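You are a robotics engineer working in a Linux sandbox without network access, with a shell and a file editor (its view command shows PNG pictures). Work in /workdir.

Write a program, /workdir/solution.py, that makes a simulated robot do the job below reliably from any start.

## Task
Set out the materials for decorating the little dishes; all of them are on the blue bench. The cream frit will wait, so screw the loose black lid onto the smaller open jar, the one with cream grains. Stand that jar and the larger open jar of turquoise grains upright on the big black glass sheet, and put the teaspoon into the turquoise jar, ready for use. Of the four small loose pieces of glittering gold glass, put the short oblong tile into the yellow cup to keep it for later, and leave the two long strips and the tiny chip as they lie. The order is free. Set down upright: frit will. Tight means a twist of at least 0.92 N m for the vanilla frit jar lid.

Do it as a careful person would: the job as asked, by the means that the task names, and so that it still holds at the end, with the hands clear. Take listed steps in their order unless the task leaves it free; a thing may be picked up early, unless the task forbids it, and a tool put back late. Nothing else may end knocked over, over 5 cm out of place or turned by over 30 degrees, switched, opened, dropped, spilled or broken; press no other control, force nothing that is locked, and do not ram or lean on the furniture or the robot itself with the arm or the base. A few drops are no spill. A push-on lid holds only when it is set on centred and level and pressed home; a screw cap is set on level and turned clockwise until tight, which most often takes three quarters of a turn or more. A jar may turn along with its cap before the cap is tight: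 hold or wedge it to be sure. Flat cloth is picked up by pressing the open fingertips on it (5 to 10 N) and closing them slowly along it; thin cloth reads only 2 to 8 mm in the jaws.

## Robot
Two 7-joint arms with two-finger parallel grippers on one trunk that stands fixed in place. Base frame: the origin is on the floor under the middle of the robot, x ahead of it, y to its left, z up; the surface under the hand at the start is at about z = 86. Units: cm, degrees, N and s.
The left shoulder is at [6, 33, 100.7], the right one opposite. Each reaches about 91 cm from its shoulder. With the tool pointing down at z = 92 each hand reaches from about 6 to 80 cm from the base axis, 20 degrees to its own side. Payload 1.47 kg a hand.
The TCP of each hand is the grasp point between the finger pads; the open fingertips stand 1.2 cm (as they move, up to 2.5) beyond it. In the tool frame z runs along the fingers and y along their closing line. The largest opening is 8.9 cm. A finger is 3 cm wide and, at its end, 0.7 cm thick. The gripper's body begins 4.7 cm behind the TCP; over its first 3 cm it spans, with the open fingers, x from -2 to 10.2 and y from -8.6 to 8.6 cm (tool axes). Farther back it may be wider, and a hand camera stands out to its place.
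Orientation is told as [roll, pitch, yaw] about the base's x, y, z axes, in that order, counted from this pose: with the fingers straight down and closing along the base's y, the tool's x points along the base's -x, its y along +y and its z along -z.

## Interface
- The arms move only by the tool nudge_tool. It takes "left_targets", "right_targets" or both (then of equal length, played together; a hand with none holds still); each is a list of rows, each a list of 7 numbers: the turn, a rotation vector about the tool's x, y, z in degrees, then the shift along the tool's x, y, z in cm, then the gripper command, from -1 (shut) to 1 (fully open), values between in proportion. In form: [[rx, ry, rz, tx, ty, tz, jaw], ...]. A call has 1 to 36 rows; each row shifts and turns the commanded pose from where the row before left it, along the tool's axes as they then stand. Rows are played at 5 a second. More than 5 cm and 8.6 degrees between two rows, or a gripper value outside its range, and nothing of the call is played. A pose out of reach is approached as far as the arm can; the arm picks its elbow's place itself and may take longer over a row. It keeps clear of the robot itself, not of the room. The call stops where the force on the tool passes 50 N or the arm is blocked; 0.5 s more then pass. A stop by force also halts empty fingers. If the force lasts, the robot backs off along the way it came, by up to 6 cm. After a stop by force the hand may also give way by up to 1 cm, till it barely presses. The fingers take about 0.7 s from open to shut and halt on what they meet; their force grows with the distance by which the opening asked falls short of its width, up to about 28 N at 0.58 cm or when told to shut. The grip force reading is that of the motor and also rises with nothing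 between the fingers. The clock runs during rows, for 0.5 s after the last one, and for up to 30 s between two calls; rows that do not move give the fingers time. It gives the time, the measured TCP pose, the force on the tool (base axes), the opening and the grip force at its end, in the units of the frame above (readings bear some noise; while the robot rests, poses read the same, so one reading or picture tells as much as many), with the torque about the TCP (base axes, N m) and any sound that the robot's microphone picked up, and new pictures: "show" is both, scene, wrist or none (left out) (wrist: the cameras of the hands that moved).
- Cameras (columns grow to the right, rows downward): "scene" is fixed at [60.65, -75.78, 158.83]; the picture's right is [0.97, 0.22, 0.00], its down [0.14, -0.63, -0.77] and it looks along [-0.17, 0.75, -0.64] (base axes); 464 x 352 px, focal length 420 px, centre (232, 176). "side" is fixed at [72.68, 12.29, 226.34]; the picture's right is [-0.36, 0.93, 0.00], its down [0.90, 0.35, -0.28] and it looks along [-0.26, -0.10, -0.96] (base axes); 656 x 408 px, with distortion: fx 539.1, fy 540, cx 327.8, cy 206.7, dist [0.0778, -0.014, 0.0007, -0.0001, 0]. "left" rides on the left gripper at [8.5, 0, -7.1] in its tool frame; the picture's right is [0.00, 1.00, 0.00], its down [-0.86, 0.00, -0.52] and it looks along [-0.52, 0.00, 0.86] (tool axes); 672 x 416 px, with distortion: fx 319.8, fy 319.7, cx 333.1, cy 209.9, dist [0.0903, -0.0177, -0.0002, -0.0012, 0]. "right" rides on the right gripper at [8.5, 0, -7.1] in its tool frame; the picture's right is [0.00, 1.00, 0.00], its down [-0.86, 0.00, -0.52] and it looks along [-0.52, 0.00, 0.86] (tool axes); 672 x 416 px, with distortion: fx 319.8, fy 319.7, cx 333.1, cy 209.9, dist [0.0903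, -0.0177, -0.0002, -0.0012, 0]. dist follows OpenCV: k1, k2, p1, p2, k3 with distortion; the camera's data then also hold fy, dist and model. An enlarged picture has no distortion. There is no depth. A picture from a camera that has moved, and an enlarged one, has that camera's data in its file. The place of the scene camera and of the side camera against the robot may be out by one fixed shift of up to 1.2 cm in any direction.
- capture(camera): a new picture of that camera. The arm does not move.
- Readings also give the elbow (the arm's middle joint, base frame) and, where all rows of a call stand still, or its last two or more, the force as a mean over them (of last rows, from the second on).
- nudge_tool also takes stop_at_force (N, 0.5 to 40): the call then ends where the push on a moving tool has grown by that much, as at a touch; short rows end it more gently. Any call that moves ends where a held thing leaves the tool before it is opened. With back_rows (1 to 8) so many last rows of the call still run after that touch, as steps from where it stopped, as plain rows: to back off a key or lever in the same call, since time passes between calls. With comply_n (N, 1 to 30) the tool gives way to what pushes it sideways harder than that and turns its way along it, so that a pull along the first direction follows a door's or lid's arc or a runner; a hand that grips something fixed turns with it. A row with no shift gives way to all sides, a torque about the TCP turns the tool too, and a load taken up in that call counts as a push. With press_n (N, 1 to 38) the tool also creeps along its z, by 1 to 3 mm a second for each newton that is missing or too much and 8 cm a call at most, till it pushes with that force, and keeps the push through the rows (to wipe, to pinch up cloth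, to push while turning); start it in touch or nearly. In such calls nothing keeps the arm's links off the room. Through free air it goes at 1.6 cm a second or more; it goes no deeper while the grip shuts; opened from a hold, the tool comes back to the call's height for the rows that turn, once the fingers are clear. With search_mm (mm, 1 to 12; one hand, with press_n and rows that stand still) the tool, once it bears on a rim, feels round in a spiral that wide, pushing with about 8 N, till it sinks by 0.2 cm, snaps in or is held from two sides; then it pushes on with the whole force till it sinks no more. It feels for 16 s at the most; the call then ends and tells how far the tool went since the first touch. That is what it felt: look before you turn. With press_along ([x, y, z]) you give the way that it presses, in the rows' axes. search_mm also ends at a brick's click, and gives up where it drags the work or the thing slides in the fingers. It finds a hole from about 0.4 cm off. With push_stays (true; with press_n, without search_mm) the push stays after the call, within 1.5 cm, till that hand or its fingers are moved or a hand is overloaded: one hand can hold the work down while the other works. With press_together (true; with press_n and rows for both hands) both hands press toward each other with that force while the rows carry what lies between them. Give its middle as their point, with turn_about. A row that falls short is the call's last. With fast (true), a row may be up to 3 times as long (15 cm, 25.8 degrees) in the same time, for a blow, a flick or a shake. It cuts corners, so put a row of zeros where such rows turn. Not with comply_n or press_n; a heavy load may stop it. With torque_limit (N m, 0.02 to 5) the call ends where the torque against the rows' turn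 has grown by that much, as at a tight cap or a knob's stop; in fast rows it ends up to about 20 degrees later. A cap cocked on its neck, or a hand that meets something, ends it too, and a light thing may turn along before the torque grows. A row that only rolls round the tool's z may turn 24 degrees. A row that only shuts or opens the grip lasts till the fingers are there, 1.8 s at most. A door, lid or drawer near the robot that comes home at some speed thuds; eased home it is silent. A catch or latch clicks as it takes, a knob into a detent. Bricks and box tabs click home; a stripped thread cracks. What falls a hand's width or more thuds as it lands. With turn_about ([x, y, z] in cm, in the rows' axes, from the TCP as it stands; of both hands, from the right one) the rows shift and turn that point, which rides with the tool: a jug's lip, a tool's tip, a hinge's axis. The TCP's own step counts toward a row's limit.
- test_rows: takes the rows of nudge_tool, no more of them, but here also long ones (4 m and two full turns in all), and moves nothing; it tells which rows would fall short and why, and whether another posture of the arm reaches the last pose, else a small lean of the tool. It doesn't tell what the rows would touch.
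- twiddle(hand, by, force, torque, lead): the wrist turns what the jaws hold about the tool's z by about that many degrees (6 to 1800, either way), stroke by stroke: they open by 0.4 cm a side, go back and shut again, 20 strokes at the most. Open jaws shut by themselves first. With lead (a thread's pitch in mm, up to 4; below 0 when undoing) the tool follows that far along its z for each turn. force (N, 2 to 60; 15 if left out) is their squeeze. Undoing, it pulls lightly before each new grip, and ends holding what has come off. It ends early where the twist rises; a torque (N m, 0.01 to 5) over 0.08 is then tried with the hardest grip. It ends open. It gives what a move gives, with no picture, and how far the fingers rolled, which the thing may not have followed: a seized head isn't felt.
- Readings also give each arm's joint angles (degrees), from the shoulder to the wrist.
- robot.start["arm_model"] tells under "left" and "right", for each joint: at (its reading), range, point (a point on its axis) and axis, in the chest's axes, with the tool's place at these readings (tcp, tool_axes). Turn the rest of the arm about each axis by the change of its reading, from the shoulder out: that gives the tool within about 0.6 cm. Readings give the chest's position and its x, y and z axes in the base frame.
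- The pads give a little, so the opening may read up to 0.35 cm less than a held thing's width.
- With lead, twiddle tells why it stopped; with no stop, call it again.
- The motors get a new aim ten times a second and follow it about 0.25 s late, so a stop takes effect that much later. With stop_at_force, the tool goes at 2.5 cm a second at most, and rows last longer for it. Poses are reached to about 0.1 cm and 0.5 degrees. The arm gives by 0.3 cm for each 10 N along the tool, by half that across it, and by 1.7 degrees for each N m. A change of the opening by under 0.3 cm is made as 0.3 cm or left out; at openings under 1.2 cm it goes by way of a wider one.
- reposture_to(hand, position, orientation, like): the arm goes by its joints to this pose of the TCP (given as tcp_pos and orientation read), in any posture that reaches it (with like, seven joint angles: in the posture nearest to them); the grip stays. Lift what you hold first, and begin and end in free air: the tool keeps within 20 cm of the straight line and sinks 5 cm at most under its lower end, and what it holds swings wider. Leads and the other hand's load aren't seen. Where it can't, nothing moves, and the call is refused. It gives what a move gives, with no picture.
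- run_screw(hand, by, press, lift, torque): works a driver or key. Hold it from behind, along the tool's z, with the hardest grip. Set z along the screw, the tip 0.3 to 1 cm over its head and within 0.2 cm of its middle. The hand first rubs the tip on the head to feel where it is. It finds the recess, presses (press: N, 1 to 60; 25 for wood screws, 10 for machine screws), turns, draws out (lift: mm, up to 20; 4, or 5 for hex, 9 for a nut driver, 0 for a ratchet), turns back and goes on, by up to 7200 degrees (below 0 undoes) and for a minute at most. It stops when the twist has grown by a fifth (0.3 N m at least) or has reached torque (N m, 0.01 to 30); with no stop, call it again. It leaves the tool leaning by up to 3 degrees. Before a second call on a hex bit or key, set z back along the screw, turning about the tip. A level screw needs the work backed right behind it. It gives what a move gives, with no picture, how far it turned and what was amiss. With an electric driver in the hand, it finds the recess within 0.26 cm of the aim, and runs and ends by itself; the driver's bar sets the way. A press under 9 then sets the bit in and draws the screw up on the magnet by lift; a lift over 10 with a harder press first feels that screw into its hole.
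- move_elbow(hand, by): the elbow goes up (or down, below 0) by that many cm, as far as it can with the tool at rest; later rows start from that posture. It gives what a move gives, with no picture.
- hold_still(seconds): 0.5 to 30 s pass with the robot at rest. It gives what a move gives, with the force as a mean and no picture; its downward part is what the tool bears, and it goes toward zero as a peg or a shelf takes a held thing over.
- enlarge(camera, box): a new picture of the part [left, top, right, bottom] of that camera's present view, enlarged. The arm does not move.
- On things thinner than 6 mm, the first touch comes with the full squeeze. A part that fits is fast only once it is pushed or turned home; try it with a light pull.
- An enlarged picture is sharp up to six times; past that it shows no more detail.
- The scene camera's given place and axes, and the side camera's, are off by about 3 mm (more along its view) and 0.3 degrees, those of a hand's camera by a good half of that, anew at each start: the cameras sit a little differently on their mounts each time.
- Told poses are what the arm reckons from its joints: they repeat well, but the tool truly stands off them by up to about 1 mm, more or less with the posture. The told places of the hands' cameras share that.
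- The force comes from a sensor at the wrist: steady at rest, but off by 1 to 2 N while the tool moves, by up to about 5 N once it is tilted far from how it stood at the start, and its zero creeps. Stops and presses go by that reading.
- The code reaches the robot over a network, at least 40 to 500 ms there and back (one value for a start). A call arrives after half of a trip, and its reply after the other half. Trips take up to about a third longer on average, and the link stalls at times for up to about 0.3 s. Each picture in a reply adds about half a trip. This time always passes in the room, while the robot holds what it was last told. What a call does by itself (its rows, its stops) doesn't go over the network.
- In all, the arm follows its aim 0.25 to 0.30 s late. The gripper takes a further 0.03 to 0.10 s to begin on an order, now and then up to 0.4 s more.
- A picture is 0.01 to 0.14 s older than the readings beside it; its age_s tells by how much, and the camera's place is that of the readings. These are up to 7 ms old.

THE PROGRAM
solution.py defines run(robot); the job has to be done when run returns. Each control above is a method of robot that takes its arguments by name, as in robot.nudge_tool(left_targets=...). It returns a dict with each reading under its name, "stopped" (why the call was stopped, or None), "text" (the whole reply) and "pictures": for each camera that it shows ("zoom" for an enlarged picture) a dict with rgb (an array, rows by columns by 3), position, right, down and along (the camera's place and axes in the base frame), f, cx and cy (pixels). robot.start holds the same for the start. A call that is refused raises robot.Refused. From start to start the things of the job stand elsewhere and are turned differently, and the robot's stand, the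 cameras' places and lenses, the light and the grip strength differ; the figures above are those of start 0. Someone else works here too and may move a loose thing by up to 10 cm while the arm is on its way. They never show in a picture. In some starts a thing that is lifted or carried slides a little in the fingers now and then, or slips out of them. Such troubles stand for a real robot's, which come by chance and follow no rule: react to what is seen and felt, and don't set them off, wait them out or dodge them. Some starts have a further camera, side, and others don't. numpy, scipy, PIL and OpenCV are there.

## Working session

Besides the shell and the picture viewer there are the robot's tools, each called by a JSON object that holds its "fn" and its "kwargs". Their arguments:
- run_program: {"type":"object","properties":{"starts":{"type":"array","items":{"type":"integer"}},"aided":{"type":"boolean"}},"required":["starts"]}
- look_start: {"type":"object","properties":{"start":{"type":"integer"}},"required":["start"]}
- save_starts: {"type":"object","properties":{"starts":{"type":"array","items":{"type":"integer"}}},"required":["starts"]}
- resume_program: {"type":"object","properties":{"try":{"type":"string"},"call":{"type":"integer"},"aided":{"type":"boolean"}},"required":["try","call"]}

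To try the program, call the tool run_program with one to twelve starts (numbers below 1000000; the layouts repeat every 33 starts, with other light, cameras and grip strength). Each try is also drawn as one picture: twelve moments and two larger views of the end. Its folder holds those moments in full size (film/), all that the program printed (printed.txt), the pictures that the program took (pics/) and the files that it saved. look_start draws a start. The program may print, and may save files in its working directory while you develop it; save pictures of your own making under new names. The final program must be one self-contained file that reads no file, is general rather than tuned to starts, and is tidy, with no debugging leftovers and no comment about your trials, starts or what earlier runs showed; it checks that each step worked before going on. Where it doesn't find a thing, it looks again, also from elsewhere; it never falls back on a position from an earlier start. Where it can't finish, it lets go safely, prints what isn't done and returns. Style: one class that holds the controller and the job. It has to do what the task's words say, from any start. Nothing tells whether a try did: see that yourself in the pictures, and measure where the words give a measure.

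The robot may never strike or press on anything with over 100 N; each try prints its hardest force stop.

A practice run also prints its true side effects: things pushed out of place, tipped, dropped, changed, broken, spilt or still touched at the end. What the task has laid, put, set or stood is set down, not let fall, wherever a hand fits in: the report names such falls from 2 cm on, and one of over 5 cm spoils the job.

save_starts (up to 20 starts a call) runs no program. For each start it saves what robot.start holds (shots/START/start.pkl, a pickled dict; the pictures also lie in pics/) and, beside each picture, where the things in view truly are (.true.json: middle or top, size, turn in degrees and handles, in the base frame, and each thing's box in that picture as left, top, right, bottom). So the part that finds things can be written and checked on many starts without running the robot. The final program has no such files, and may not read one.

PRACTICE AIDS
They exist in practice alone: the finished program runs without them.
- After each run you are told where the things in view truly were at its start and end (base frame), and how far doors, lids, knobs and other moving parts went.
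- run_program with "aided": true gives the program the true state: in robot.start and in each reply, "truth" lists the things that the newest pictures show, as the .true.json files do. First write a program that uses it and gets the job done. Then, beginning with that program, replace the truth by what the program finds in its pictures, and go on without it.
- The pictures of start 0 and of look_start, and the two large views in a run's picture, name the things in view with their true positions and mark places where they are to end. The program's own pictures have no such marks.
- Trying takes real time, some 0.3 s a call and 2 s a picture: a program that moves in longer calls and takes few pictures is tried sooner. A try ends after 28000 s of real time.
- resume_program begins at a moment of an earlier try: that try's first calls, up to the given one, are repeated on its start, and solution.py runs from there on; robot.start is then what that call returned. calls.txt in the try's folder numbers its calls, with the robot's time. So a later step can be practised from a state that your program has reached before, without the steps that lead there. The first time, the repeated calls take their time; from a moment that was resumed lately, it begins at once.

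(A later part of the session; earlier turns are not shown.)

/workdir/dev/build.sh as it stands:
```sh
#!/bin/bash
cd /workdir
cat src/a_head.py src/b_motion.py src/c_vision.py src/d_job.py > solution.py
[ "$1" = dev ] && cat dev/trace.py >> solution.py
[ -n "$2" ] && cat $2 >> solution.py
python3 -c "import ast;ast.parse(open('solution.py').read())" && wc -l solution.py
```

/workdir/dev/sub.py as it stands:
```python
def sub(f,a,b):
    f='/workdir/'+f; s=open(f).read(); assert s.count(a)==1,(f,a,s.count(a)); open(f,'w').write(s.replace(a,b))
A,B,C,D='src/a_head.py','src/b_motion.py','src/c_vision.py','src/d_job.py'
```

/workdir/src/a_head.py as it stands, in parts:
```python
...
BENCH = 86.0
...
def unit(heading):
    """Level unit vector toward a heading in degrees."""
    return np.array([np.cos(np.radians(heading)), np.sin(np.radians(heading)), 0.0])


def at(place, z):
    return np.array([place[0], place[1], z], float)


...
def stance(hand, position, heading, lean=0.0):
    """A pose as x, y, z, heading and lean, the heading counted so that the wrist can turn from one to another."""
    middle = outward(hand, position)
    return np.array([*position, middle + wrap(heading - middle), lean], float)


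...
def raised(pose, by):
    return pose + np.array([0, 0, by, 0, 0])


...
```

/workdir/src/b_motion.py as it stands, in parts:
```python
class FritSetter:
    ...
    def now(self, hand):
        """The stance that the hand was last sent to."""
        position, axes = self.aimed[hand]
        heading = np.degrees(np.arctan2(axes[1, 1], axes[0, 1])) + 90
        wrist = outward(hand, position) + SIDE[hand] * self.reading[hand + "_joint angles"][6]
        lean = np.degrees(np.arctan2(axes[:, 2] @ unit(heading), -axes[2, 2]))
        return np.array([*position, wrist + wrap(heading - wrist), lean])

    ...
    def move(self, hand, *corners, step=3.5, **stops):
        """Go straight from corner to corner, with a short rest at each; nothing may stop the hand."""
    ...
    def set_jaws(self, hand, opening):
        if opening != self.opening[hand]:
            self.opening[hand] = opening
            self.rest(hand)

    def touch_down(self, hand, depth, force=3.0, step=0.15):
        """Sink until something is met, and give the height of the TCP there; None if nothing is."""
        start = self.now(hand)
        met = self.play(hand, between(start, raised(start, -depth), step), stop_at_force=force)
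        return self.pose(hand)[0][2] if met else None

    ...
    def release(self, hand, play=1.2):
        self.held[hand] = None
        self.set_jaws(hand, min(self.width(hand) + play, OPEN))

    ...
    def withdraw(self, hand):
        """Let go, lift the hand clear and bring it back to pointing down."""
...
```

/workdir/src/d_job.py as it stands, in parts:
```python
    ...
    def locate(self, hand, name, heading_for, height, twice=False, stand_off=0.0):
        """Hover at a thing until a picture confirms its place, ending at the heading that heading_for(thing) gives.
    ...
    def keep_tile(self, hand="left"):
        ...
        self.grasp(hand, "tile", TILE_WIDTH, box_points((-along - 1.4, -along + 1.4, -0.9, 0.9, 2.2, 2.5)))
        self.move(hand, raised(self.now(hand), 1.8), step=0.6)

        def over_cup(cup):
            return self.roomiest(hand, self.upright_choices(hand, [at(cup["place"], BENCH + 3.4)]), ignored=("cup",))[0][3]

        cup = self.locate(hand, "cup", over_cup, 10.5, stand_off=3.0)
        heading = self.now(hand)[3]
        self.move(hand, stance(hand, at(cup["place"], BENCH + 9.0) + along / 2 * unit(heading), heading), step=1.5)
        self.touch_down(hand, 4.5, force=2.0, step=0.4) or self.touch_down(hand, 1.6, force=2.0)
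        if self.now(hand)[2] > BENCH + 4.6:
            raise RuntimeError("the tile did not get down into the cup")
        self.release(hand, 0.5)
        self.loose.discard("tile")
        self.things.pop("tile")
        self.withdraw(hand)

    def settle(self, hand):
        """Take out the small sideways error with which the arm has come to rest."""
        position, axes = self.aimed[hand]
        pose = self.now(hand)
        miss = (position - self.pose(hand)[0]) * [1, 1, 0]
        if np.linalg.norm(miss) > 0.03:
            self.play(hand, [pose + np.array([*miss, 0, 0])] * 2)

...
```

```bash
cd /workdir; cat runs/011_start1/log.txt | tail -n +13 | cut -c1-220 | grep -v "find .* None"
```

```text
1 12.1 park>to_viewpoint>fly r n36 p=[37.59,-44.52,120.62] o=[0.1,-0.1,96.1] F=[-0.3,0.2,0.2] M=[-0.03,-0.04,0.0] w=8.88 g=0.1 q7=69 
2 14.5 park>to_viewpoint>fly r n8 p=[37.99,-50.03,120.17] o=[-0.1,0.3,44.7] F=[0.1,0.0,0.3] M=[-0.01,0.02,0.0] w=8.88 g=0.0 q7=111 
3 16.3 keep_tile>set_jaws l n2 p=[29.31,12.93,126.63] o=[0.0,0.0,0.0] F=[0.1,-0.1,0.2] M=[0.02,0.03,0.0] w=2.37 g=0.0 q7=-136 
4 20.4 locate>sight>fly l n17 p=[66.03,13.85,97.06] o=[-0.1,-0.1,54.9] F=[0.1,-0.2,0.2] M=[0.02,0.02,0.0] w=2.37 g=0.1 q7=-114 
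5 keep_tile>locate>sight capture {'camera': 'left'} tile[66.3,13.7,86.4]/-123/0 cup[38.6,40.0,88.8]/88/0 van[35.0,3.8,90.5]/-54/0 tur[40.7,-19.1,91.5]/102/0 spn[38.2,-33.1,86.7]/136/0 lid[41.0,14.0,86.8]/-90/0
        find tile {'place': [66.47, 13.88], 'heading': 56.7, 'score': 0.89}
6 27.0 locate>sight>fly l n26 p=[66.48,13.86,97.08] o=[0.1,-0.1,-123.3] F=[0.2,0.1,0.0] M=[-0.02,0.03,-0.01] w=2.37 g=0.1 q7=58 
7 keep_tile>locate>sight capture {'camera': 'left'} tile[66.3,13.7,86.4]/-123/0 cup[38.6,40.0,88.8]/88/0 van[35.0,3.8,90.5]/-54/0 tur[40.7,-19.1,91.5]/102/0 spn[38.2,-33.1,86.7]/136/0 lid[41.0,14.0,86.8]/-90/0
        find lid {'place': [41.36, 14.11], 'score': 0.58, 'grown': -0.04}
        find tile {'place': [66.24, 13.81], 'heading': 56.71, 'score': 0.89}
8 30.0 keep_tile l n8 p=[66.93,14.69,90.28] o=[0.1,-0.1,-123.4] F=[0.2,0.1,0.3] M=[-0.01,0.05,0.0] w=2.37 g=0.1 q7=55 
9 33.1 keep_tile>touch_down l n17 p=[66.93,14.65,88.89] o=[0.0,-0.1,-123.4] F=[0.2,0.0,0.8] M=[0.01,0.04,0.0] w=2.37 g=0.0 q7=55 STOP stopped in row 12 (left hand): the force on the tool changed by as much as was asked; 
10 34.5 keep_tile>grasp>set_jaws l n2 p=[66.92,14.65,88.9] o=[0.0,-0.1,-123.4] F=[0.2,-0.1,0.1] M=[0.0,0.03,0.0] w=1.81 g=28.4 q7=55 
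11 35.5 keep_tile>grasp l n1 p=[66.92,14.65,88.9] o=[0.0,-0.1,-123.4] F=[0.2,0.0,0.1] M=[0.0,0.04,0.0] w=1.81 g=28.0 q7=55 
12 37.0 keep_tile l n4 p=[66.98,14.7,90.71] o=[0.0,-0.1,-123.4] F=[0.1,0.0,0.0] M=[-0.01,0.02,0.0] w=1.81 g=27.3 q7=55 
13 40.4 locate>sight>fly l n12 p=[36.75,37.7,96.46] o=[0.0,0.2,-127.6] F=[0.2,-0.1,0.0] M=[0.02,0.02,0.0] w=1.81 g=27.7 q7=76 
14 keep_tile>locate>sight capture {'camera': 'left'} tile[36.2,36.9,94.1]/-127/1 cup[38.6,40.0,88.8]/88/0 van[35.0,3.8,90.5]/-54/0 tur[40.7,-19.1,91.5]/102/0 spn[38.2,-33.1,86.7]/136/0 lid[41.0,14.0,86.8]/-90/0
        find cup {'place': [38.67, 40.16], 'score': 0.84, 'grown': 0.01}
        find cup {'place': [38.67, 40.16], 'score': 0.84, 'grown': 0.01}
15 42.4 keep_tile l n4 p=[38.9,40.59,95.0] o=[0.0,0.2,-127.6] F=[0.1,0.0,0.3] M=[0.01,0.02,-0.01] w=1.81 g=27.9 q7=72 
16 45.6 keep_tile>touch_down l n12 p=[38.93,40.56,90.44] o=[-0.1,0.2,-127.6] F=[0.2,0.1,0.4] M=[-0.01,0.04,0.0] w=1.81 g=27.7 q7=73 
17 48.1 keep_tile>touch_down l n11 p=[38.94,40.56,89.43] o=[-0.1,0.2,-127.6] F=[0.3,-0.1,0.7] M=[0.02,0.05,-0.01] w=1.81 g=27.9 q7=73 STOP stopped in row 9 (left hand): the force on the tool changed by as much as was ask
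18 49.2 keep_tile>release>set_jaws l n2 p=[38.96,40.54,89.52] o=[0.0,0.3,-127.6] F=[-0.1,-0.6,2.8] M=[0.03,-0.01,-0.01] w=2.0 g=0.1 q7=73 
19 52.0 keep_tile>withdraw l n10 p=[38.9,40.6,106.9] o=[-0.1,0.2,-127.6] F=[0.1,0.0,-0.1] M=[0.01,0.02,0.0] w=2.0 g=0.1 q7=70 
20 55.4 park>to_viewpoint>fly l n13 p=[38.03,50.07,119.87] o=[0.0,-0.2,-45.1] F=[0.1,-0.1,-0.2] M=[0.02,0.02,-0.01] w=2.04 g=0.0 q7=124 
21 63.4 surveys>to_viewpoint>fly r n36 p=[35.57,-17.4,126.12] o=[-0.1,-0.2,-45.3] F=[0.2,0.0,0.2] M=[0.0,0.03,0.0] w=8.88 g=0.1 q7=-102 
22 65.7 surveys>to_viewpoint>fly r n7 p=[35.17,-11.96,127.13] o=[-0.2,0.1,-0.2] F=[0.3,0.1,0.2] M=[-0.01,0.06,0.0] w=8.88 g=0.1 q7=-142 
23 stand_turquoise>free_spots>surveys capture {'camera': 'right'} tile[38.7,49.5,116.9]/-43/1 cup[38.2,49.9,119.1]/173/1 van[35.0,3.8,90.5]/-54/0 tur[40.7,-19.1,91.5]/102/0 spn[38.2,-33.1,86.7]/136/0
        find lid {'place': [41.01, 13.9], 'score': 0.9, 'grown': 0.01}
        find spoon {'place': [38.1, -33.21], 'heading': 135.57, 'score': 0.96}
        find turquoise {'place': [40.68, -19.3], 'score': 1.0, 'grown': 0.01}
        find vanilla {'place': [35.01, 3.72], 'score': 0.84, 'grown': 0.06}
24 69.2 carry>take_round>set_jaws r n2 p=[35.16,-11.94,127.14] o=[-0.3,0.0,-0.3] F=[0.3,0.2,0.5] M=[-0.04,0.04,0.01] w=8.4 g=0.0 q7=-141 
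25 75.3 locate>sight>fly r n27 p=[40.83,-19.36,105.34] o=[0.2,-0.4,171.4] F=[0.1,0.1,0.2] M=[-0.03,0.02,0.01] w=8.4 g=0.0 q7=31 
26 take_round>locate>sight capture {'camera': 'right'} tile[38.6,49.5,116.9]/-43/1 cup[38.2,50.0,119.1]/173/1 van[35.0,3.8,90.5]/-54/0 tur[40.7,-19.1,91.5]/102/0 spn[38.2,-33.1,86.7]/136/0 lid[41.0,14.0,86.8]/-90/0
        find spoon {'place': [38.14, -33.19], 'heading': 135.6, 'score': 0.95}
        find turquoise {'place': [40.49, -19.14], 'score': 1.0, 'grown': 0.06}
        find vanilla {'place': [34.82, 3.88], 'score': 0.71, 'grown': 0.05}
        find turquoise {'place': [40.49, -19.14], 'score': 1.0, 'grown': 0.06}
27 81.8 locate>sight>fly r n25 p=[40.62,-19.23,105.32] o=[-0.2,0.1,-8.8] F=[0.1,0.2,0.1] M=[-0.03,0.02,0.01] w=8.4 g=0.0 q7=-140 
28 take_round>locate>sight capture {'camera': 'right'} tile[38.6,49.5,116.8]/-43/1 cup[38.2,50.0,119.1]/173/1 van[35.0,3.8,90.5]/-54/0 tur[40.7,-19.1,91.5]/102/0 spn[38.2,-33.1,86.7]/136/0 lid[41.0,14.0,86.8]/-90/0
        find spoon {'place': [38.06, -33.27], 'heading': 135.56, 'score': 0.97}
        find turquoise {'place': [40.72, -19.31], 'score': 1.0, 'grown': 0.04}
        find turquoise {'place': [40.72, -19.31], 'score': 1.0, 'grown': 0.04}
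29 84.7 stand_turquoise>carry>take_round r n7 p=[40.75,-19.35,100.04] o=[-0.2,0.1,-8.9] F=[0.1,0.1,0.3] M=[-0.02,0.02,0.01] w=8.4 g=0.0 q7=-140 
30 86.9 stand_turquoise>carry>take_round r n7 p=[40.71,-19.39,97.47] o=[-0.2,0.1,-8.9] F=[0.1,0.2,0.1] M=[-0.03,0.02,0.0] w=8.4 g=0.2 q7=-140 
31 88.5 take_round>grasp>set_jaws r n2 p=[40.72,-19.34,97.58] o=[-0.2,0.0,-8.8] F=[0.2,0.4,2.4] M=[-0.1,0.06,0.02] w=6.47 g=28.2 q7=-140 
32 89.4 carry>take_round>grasp r n1 p=[40.72,-19.34,97.58] o=[-0.2,0.0,-8.8] F=[0.1,0.3,2.5] M=[-0.06,0.04,0.0] w=6.47 g=27.8 q7=-140 
33 91.0 stand_turquoise>carry r n4 p=[40.67,-19.34,99.29] o=[-0.2,0.0,-8.8] F=[-0.1,0.4,-4.6] M=[-0.06,0.0,0.0] w=6.47 g=27.8 q7=-140 
34 99.7 stand_turquoise>carry>fly r n33 p=[59.17,-15.36,99.19] o=[-0.2,0.0,-8.8] F=[0.0,0.4,-4.5] M=[-0.05,0.0,0.0] w=6.47 g=28.3 q7=-160 
35 103.0 stand_turquoise>carry>touch_down r n18 p=[59.12,-15.38,97.88] o=[-0.3,0.1,-8.8] F=[0.3,0.4,-2.0] M=[-0.08,0.03,0.01] w=6.47 g=28.3 q7=-160 STOP stopped in row 13 (right hand): the force on the tool changed by as
36 104.2 carry>release>set_jaws r n2 p=[59.13,-15.38,97.89] o=[-0.3,0.0,-8.8] F=[0.1,0.3,0.1] M=[-0.04,0.03,0.0] w=8.29 g=0.2 q7=-160 
37 106.0 locate>sight>fly r n5 p=[59.1,-15.39,105.26] o=[-0.2,0.0,-8.8] F=[0.0,0.2,0.2] M=[-0.03,-0.01,0.01] w=8.29 g=0.0 q7=-159 
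38 stand_turquoise>locate>sight capture {'camera': 'right'} tile[38.6,49.5,116.8]/-43/1 cup[38.1,50.0,119.0]/173/1 van[35.0,3.8,90.5]/-54/0 tur[59.0,-15.4,91.8]/101/0 spn[38.2,-33.1,86.7]/136/0 lid[41.0,14.0,86.8]/-90/0
        find turquoise {'place': [58.93, -15.47], 'score': 0.83, 'grown': 0.03}
        find turquoise {'place': [58.93, -15.48], 'score': 0.83, 'grown': 0.03}
39 107.9 put_spoon>set_jaws r n2 p=[59.07,-15.39,105.26] o=[0.0,-0.2,-8.8] F=[0.3,0.1,0.1] M=[-0.01,0.04,0.01] w=2.85 g=0.1 q7=-159 
40 111.0 locate>sight>fly r n11 p=[38.08,-33.32,99.95] o=[-0.2,0.0,-44.4] F=[0.0,0.0,0.2] M=[-0.01,0.0,0.01] w=2.85 g=0.0 q7=-118 
41 put_spoon>locate>sight capture {'camera': 'right'} tile[38.6,49.6,116.8]/-43/1 cup[38.1,50.0,119.0]/173/1 van[35.0,3.8,90.5]/-54/0 tur[59.0,-15.4,91.8]/101/0 spn[38.2,-33.1,86.7]/136/0 cup[76.5,-53.5,88.8]/-90/0
        find spoon {'place': [38.0, -33.08], 'heading': 135.97, 'score': 0.98}
        find spoon {'place': [38.0, -33.08], 'heading': 135.97, 'score': 0.98}
42 114.6 put_spoon r n10 p=[40.55,-35.5,90.35] o=[-0.1,29.7,-44.1] F=[0.3,0.0,0.1] M=[0.0,0.04,0.02] w=2.85 g=0.1 q7=-158 
43 117.7 put_spoon>touch_down r n15 p=[40.57,-35.48,88.91] o=[-0.1,29.7,-44.1] F=[0.5,-0.3,0.6] M=[0.01,0.06,0.02] w=2.81 g=0.0 q7=-161 STOP stopped in row 12 (right hand): the force on the tool changed by as much as was
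44 118.9 put_spoon>grasp>set_jaws r n2 p=[40.57,-35.47,88.91] o=[0.1,30.2,-44.0] F=[0.3,0.4,0.3] M=[-0.03,0.07,0.03] w=0.81 g=27.7 q7=-162 
45 119.9 put_spoon>grasp r n1 p=[40.58,-35.48,88.91] o=[0.1,30.2,-44.0] F=[0.3,0.4,0.3] M=[-0.01,0.05,0.02] w=0.81 g=27.9 q7=-162 
46 121.5 put_spoon r n5 p=[40.55,-35.54,91.85] o=[0.1,30.1,-44.0] F=[0.4,0.3,-0.3] M=[-0.03,0.08,0.04] w=0.0 g=21.6 q7=-157 STOP stopped in row 5 (right hand): the held thing left the tool; the commanded pose is now the
FREE HANDS
47 122.6 withdraw>release>set_jaws r n2 p=[40.56,-35.54,91.86] o=[0.0,30.1,-44.0] F=[0.3,0.2,-0.2] M=[-0.03,0.07,0.03] w=1.18 g=0.2 q7=-157 
48 125.2 freed>free_hands>withdraw r n9 p=[40.56,-35.5,107.06] o=[0.1,30.1,-44.0] F=[0.3,0.0,-0.1] M=[0.0,0.06,0.02] w=1.18 g=0.0 q7=-143 
49 126.7 put_spoon>set_jaws r n2 p=[40.56,-35.5,107.05] o=[0.1,30.1,-44.0] F=[0.4,0.1,-0.1] M=[-0.01,0.07,0.03] w=2.81 g=0.0 q7=-143 
50 128.6 locate>sight>fly r n6 p=[38.01,-33.1,100.07] o=[0.1,0.1,-44.2] F=[0.1,0.0,0.1] M=[-0.01,0.0,0.0] w=2.81 g=0.0 q7=-117 
51 put_spoon>locate>sight capture {'camera': 'right'} tile[38.6,49.6,116.8]/-43/1 cup[38.1,50.0,119.0]/173/1 van[35.0,3.8,90.5]/-54/0 tur[59.0,-15.4,91.8]/101/0 spn[38.4,-33.4,86.7]/136/5
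        find spoon {'place': [38.19, -33.33], 'heading': 135.24, 'score': 0.98}
        find spoon {'place': [38.19, -33.33], 'heading': 135.24, 'score': 0.98}
52 132.3 put_spoon r n10 p=[40.67,-35.79,90.4] o=[0.1,29.9,-44.6] F=[0.5,-0.1,-0.2] M=[0.03,0.08,0.02] w=2.81 g=0.1 q7=-160 
53 135.4 put_spoon>touch_down r n15 p=[40.67,-35.77,88.92] o=[0.1,29.9,-44.6] F=[0.2,-0.2,0.4] M=[0.02,0.06,0.0] w=2.81 g=0.3 q7=-162 STOP stopped in row 12 (right hand): the force on the tool changed by as much as was a
54 136.6 put_spoon>grasp>set_jaws r n2 p=[40.68,-35.77,88.94] o=[0.1,29.9,-44.6] F=[0.3,-0.3,0.8] M=[0.04,0.04,0.0] w=0.81 g=28.1 q7=-162 
55 137.5 put_spoon>grasp r n1 p=[40.67,-35.78,88.94] o=[0.1,29.9,-44.6] F=[0.4,-0.2,0.8] M=[0.02,0.03,-0.01] w=0.81 g=27.6 q7=-162 
56 139.3 put_spoon r n5 p=[40.66,-35.81,91.87] o=[0.1,29.9,-44.6] F=[0.1,-0.1,-0.2] M=[0.01,0.02,0.0] w=0.81 g=28.2 q7=-157 
57 144.9 put_spoon>fly r n20 p=[59.04,-15.51,109.61] o=[-0.2,-49.7,-51.7] F=[-0.6,0.3,0.0] M=[-0.01,-0.05,0.03] w=0.81 g=27.8 q7=-81 
58 149.7 put_spoon>touch_down r n16 p=[59.0,-15.46,101.66] o=[-0.2,-49.7,-51.6] F=[-0.4,0.2,0.0] M=[0.0,-0.03,0.03] w=0.81 g=27.7 q7=-73 
59 153.7 put_spoon>touch_down r n23 p=[58.98,-15.45,98.91] o=[-0.1,-49.7,-51.8] F=[-0.8,0.2,0.4] M=[0.04,-0.05,0.06] w=0.81 g=28.0 q7=-70 STOP stopped in row 16 (right hand): the force on the tool changed by as much as w
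60 154.9 put_spoon>release>set_jaws r n2 p=[59.03,-15.49,98.93] o=[-0.1,-49.7,-51.7] F=[-0.3,0.0,0.1] M=[0.01,-0.03,0.03] w=1.59 g=0.0 q7=-70 
61 157.6 put_spoon r n10 p=[55.23,-10.7,104.15] o=[0.0,-49.7,-51.8] F=[-0.2,0.1,0.3] M=[0.03,-0.01,0.01] w=1.59 g=0.1 q7=-71 
62 159.2 put_spoon>withdraw r n4 p=[55.21,-10.65,107.04] o=[0.0,-49.7,-51.8] F=[-0.4,0.2,-0.2] M=[-0.03,-0.05,0.02] w=1.59 g=0.2 q7=-74 
63 167.2 park>to_viewpoint>fly r n36 p=[40.51,-44.42,118.28] o=[0.1,-7.0,82.9] F=[0.2,-0.2,0.0] M=[0.02,0.03,0.01] w=1.59 g=0.0 q7=88 
64 169.4 park>to_viewpoint>fly r n7 p=[38.08,-50.0,120.15] o=[-0.3,0.2,45.1] F=[0.4,-0.1,-0.1] M=[0.02,0.06,-0.01] w=1.59 g=0.0 q7=119 
65 175.4 start_lid>take_round>set_jaws l n2 p=[37.99,50.12,119.83] o=[0.0,-0.1,-45.2] F=[0.4,-0.2,0.1] M=[0.03,0.06,-0.02] w=2.26 g=0.0 q7=124 
66 179.4 locate>sight>fly l n16 p=[40.96,13.94,97.5] o=[0.1,-0.2,-79.0] F=[0.4,-0.4,0.0] M=[0.05,0.07,0.0] w=2.29 g=0.0 q7=133 
67 take_round>locate>sight capture {'camera': 'left'} tile[41.2,13.2,94.4]/-77/1 cup[41.0,13.8,96.6]/139/1 van[35.0,3.8,90.5]/-54/0 tur[59.0,-15.4,91.8]/101/0 spn[60.3,-17.0,95.2]/131/72 lid[41.0,14.0,86.8]/-90/0
        find lid {'place': [40.97, 14.48], 'score': 0.68, 'grown': 0.02}
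        find lid {'place': [40.96, 14.5], 'score': 0.64, 'grown': 0.01}
68 185.6 locate>sight>fly l n25 p=[40.93,14.53,97.52] o=[0.0,0.0,101.0] F=[0.2,-0.3,0.2] M=[0.04,0.03,-0.01] w=2.29 g=0.1 q7=-39 
69 take_round>locate>sight capture {'camera': 'left'} tile[40.7,15.2,94.4]/103/1 cup[40.9,14.6,96.6]/-41/1 van[35.0,3.8,90.5]/-54/0 tur[59.0,-15.4,91.8]/101/0 spn[60.3,-17.0,95.2]/131/72 lid[41.0,14.0,86.8]/-90/0
        find lid {'place': [41.17, 13.72], 'score': 0.63, 'grown': 0.01}
        find lid {'place': [41.17, 13.72], 'score': 0.68, 'grown': 0.01}
70 188.4 start_lid>take_round l n8 p=[41.09,14.03,91.27] o=[-0.2,0.3,101.2] F=[-3.2,1.5,11.2] M=[-0.08,-0.03,-0.02] w=2.33 g=0.0 q7=-41 
71 189.5 start_lid>take_round l n7 p=[41.07,14.09,91.26] o=[-0.2,0.4,101.2] F=[0.1,0.0,1.2] M=[0.06,0.05,0.0] w=2.33 g=0.0 q7=-41 STOP stopped in row 2 (left hand): the force on the tool changed by as much as was asked; 
FREE HANDS
72 192.1 freed>free_hands>withdraw l n9 p=[41.03,14.05,107.02] o=[0.2,0.2,101.3] F=[0.5,0.3,-0.1] M=[-0.01,0.06,-0.01] w=2.33 g=0.0 q7=-39 
73 198.1 locate>sight>fly l n26 p=[41.03,14.09,97.51] o=[-0.3,0.3,-78.1] F=[0.1,-0.3,0.2] M=[0.05,0.03,-0.01] w=2.33 g=0.1 q7=134 
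74 take_round>locate>sight capture {'camera': 'left'} tile[41.2,13.4,94.3]/-76/0 cup[41.0,14.0,96.5]/140/0 van[35.0,3.8,90.5]/-54/0 tur[59.0,-15.4,91.8]/101/0 spn[60.3,-17.0,95.2]/131/72 lid[41.0,14.0,86.8]/-90/0
        find lid {'place': [41.06, 14.18], 'score': 0.63, 'grown': 0.0}
        find lid {'place': [41.06, 14.18], 'score': 0.63, 'grown': 0.0}
75 204.3 locate>sight>fly l n25 p=[41.05,14.06,97.46] o=[0.2,-0.4,101.8] F=[0.2,-0.3,0.0] M=[0.04,0.02,-0.02] w=2.37 g=0.0 q7=-40 
76 take_round>locate>sight capture {'camera': 'left'} tile[40.9,14.7,94.3]/104/1 cup[41.0,14.1,96.6]/-40/1 van[35.0,3.8,90.5]/-54/0 tur[59.0,-15.4,91.8]/101/0 spn[60.3,-17.0,95.2]/131/72 lid[41.0,14.0,86.8]/-90/0
        find lid {'place': [41.08, 14.06], 'score': 0.58, 'grown': -0.0}
        find lid {'place': [41.06, 14.05], 'score': 0.61, 'grown': -0.01}
77 207.7 start_lid>take_round l n8 p=[41.19,13.94,91.3] o=[-0.2,0.4,101.7] F=[-0.5,0.8,12.4] M=[-0.06,0.13,-0.01] w=2.37 g=0.0 q7=-42 
78 208.9 start_lid>take_round l n7 p=[41.15,14.03,91.31] o=[0.0,0.2,101.7] F=[0.2,-0.5,1.4] M=[-0.01,0.01,-0.01] w=2.37 g=0.1 q7=-42 STOP stopped in row 2 (left hand): the force on the tool changed by as much as was aske
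FREE HANDS
79 212.0 freed>free_hands>withdraw l n9 p=[41.12,13.87,106.97] o=[0.0,-0.3,101.6] F=[0.2,-0.4,0.1] M=[0.05,0.04,0.0] w=2.37 g=0.1 q7=-40 
camera error {'left': array([ 0.37779977, -0.09172596]), 'right': array([-0.12407846, -0.06827926])}
```

View /workdir/runs/011_start1/film.png

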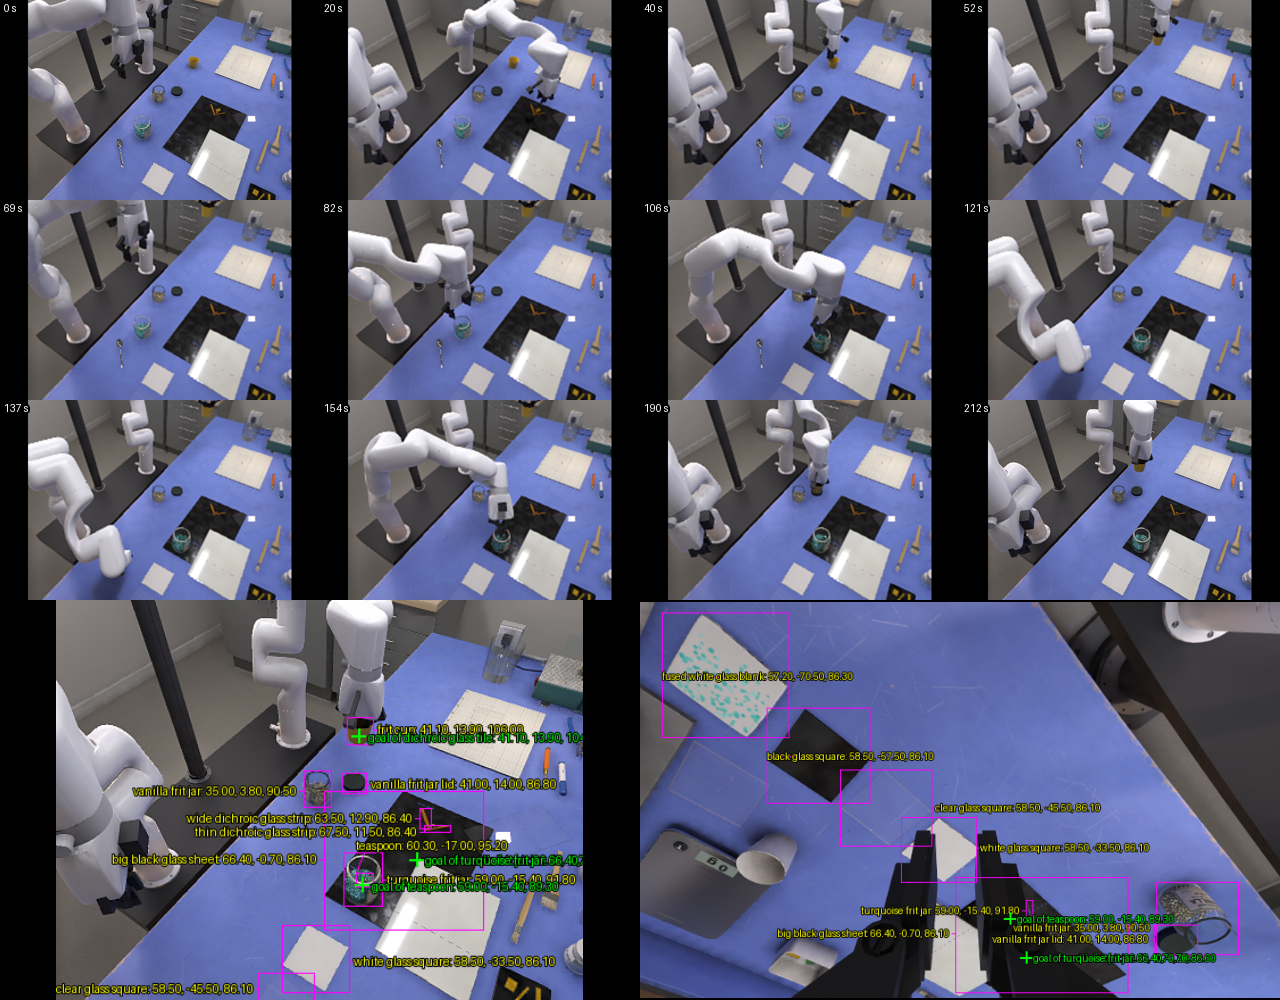

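```bash
cd /workdir; python3 - <<'E'
import sys; sys.path.insert(0,'dev')
from sub import *
s=open(D).read()
i=s.index('        self.move(hand, stance(hand, at(cup["place"], BENCH + 9.0)'); j=s.index('    def settle(')
s=s[:i]+'''        self.move(hand, stance(hand, at(cup["place"], BENCH + 9.0) + 0.2 * along * unit(heading), heading), step=1.5)
        if self.touch_down(hand, 4.9, force=2.0, step=0.3):
            if self.now(hand)[2] > BENCH + 4.5:
                raise RuntimeError("the tile did not get down into the cup")
            self.move(hand, raised(self.now(hand), 0.3))
        self.release(hand, 0.4)
        self.move(hand, raised(self.now(hand), 1.0), step=0.5)
        self.set_jaws(hand, 1.3)
        self.withdraw(hand)
        self.loose.discard("tile")
        self.things.pop("tile")
        self.locate(hand, "cup", lambda _: heading, 16.0, stand_off=5.0)

'''+s[j:]
open(D,'w').write(s)
E
dev/build.sh dev
```

```text
1032 solution.py
```

{"fn": "run_program", "kwargs": {"starts": [1,26,7], "aided": true}}

```text
start 1: the program ran to its end; ended at 715 s after 425 calls; force stops 0; side effects: none; picture: runs/012_start1/film.png
truly, at the start (base frame, cm): dichroic glass tile middle [66.3, 13.7, 86.4], turned -123.0 degrees; frit cup middle [38.6, 40.0, 88.8], turned 88.0 degrees; vanilla frit jar middle [35.0, 3.8, 90.5], turned -54.0 degrees; big black glass sheet middle [66.4, -0.7, 86.1], turned -90.0 degrees; turquoise frit jar middle [40.7, -19.1, 91.5], turned 102.0 degrees; teaspoon middle [38.2, -33.1, 86.7], turned 136.0 degrees; vanilla frit jar lid middle [41.0, 14.0, 86.8], turned -90.0 degrees
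truly, at the end (base frame, cm): dichroic glass tile middle [38.4, 39.7, 86.5], turned -127.0 degrees; frit cup middle [38.8, 40.3, 88.8], turned 88.0 degrees; vanilla frit jar middle [36.8, 3.0, 90.5], turned 157.0 degrees; big black glass sheet middle [66.4, -0.7, 86.1], turned -90.0 degrees; turquoise frit jar middle [59.1, -15.1, 91.8], turned 99.0 degrees; teaspoon middle [60.2, -16.5, 94.8], turned 131.0 degrees; vanilla frit jar lid middle [36.8, 3.0, 94.6], turned 47.0 degrees; white glass square middle [58.5, -33.5, 86.1], turned -88.0 degrees; clear glass strip middle [65.0, 59.5, 86.9], turned -87.0 degrees
Setback in stand_turquoise: the turquoise slipped out of the fingers
Setback in tighten_lid: the right hand fell short of its aim
Setback in tighten_lid: the right hand fell short of its aim
aborted

start 26: the program ran to its end; ended at 826 s after 612 calls; force stops 0; side effects: none; picture: runs/012_start26/film.png
truly, at the start (base frame, cm): dichroic glass tile middle [71.3, 13.7, 86.4], turned -123.0 degrees; frit cup middle [46.1, 36.5, 88.8], turned -117.0 degrees; vanilla frit jar middle [50.5, 0.6, 90.5], turned 44.0 degrees; big black glass sheet middle [71.4, -0.7, 86.1], turned -90.0 degrees; turquoise frit jar middle [37.3, -14.3, 91.5], turned -69.0 degrees; teaspoon middle [51.7, -50.9, 86.7], turned -73.0 degrees; vanilla frit jar lid middle [46.0, 14.0, 86.8], turned -90.0 degrees
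truly, at the end (base frame, cm): dichroic glass tile middle [45.9, 36.1, 86.5], turned -128.0 degrees; frit cup middle [46.1, 36.5, 88.8], turned -116.0 degrees; vanilla frit jar middle [52.4, -0.1, 90.5], turned -156.0 degrees; big black glass sheet middle [71.4, -0.7, 86.1], turned -90.0 degrees; turquoise frit jar middle [63.8, -14.5, 91.8], turned -69.0 degrees; teaspoon middle [63.2, -12.9, 94.7], turned -69.0 degrees; vanilla frit jar lid middle [52.4, -0.1, 94.6], turned -39.0 degrees; white glass square middle [63.5, -33.5, 86.1], turned -88.0 degrees
truly, parts that move: kiln power switch turns from -13 (shut) to 13 (open) degrees: -13 at the start, -13 to -13 on the way, -13 at the end; kiln programme dial turns from -50 (shut) to 50 (open) degrees: -50 at the start, -50 to -50 on the way, -50 at the end; kitchen scale tare button slides from 0 (shut) to 2 (open) mm: -0 at the start, -0 to -0 on the way, -0 at the end
Setback in tighten_lid: the right hand fell short of its aim
Setback in tighten_lid: the right hand fell short of its aim
Setback in tighten_lid: the right hand fell short of its aim
aborted

start 7: the program ran to its end; ended at 45 s after 17 calls; force stops 0; side effects: none; picture: runs/012_start7/film.png
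truly, at the start (base frame, cm): dichroic glass tile middle [66.3, 18.7, 86.4], turned -123.0 degrees; frit cup middle [59.7, 28.9, 88.8], turned -63.0 degrees; vanilla frit jar middle [29.3, 20.6, 90.5], turned -132.0 degrees; big black glass sheet middle [66.4, 4.3, 86.1], turned -90.0 degrees; turquoise frit jar middle [44.2, -20.6, 91.5], turned 66.0 degrees; teaspoon middle [29.5, -9.1, 86.7], turned 129.0 degrees; vanilla frit jar lid middle [41.0, 19.0, 86.8], turned -90.0 degrees; white glass square middle [58.5, -28.5, 86.1], turned -88.0 degrees
truly, at the end (base frame, cm): dichroic glass tile middle [68.3, 12.2, 87.1], turned -32.0 degrees; frit cup middle [59.7, 29.2, 88.8], turned -64.0 degrees; vanilla frit jar middle [29.3, 20.6, 90.5], turned -132.0 degrees; big black glass sheet middle [66.4, 4.3, 86.1], turned -90.0 degrees; turquoise frit jar middle [44.2, -20.6, 91.5], turned 66.0 degrees; teaspoon middle [29.5, -9.1, 86.7], turned 129.0 degrees; wide dichroic glass strip middle [63.5, 17.9, 86.4], turned 129.0 degrees; small dichroic glass chip middle [66.3, 16.6, 86.4], turned 167.0 degrees; thin dichroic glass strip middle [67.5, 16.5, 86.4], turned 45.0 degrees; vanilla frit jar lid middle [41.0, 19.0, 86.8], turned -90.0 degrees; long clear glass sheet middle [85.9, 25.7, 86.4], turned 53.0 degrees; black glass square middle [58.5, -52.5, 86.1], turned -89.0 degrees; clear glass square middle [58.5, -40.5, 86.1], turned -93.0 degrees; fused white glass blank middle [57.2, -65.5, 86.3], turned -92.0 degrees; clear glass strip middle [65.0, 64.5, 86.9], turned -87.0 degrees; gridded cutting board middle [67.0, 64.5, 86.4], turned -90.0 degrees
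Setback in keep_tile: the tile slipped out of the fingers
Setback in keep_tile: there is no room for the left hand
Setback in keep_tile: there is no room for the left hand
aborted
```

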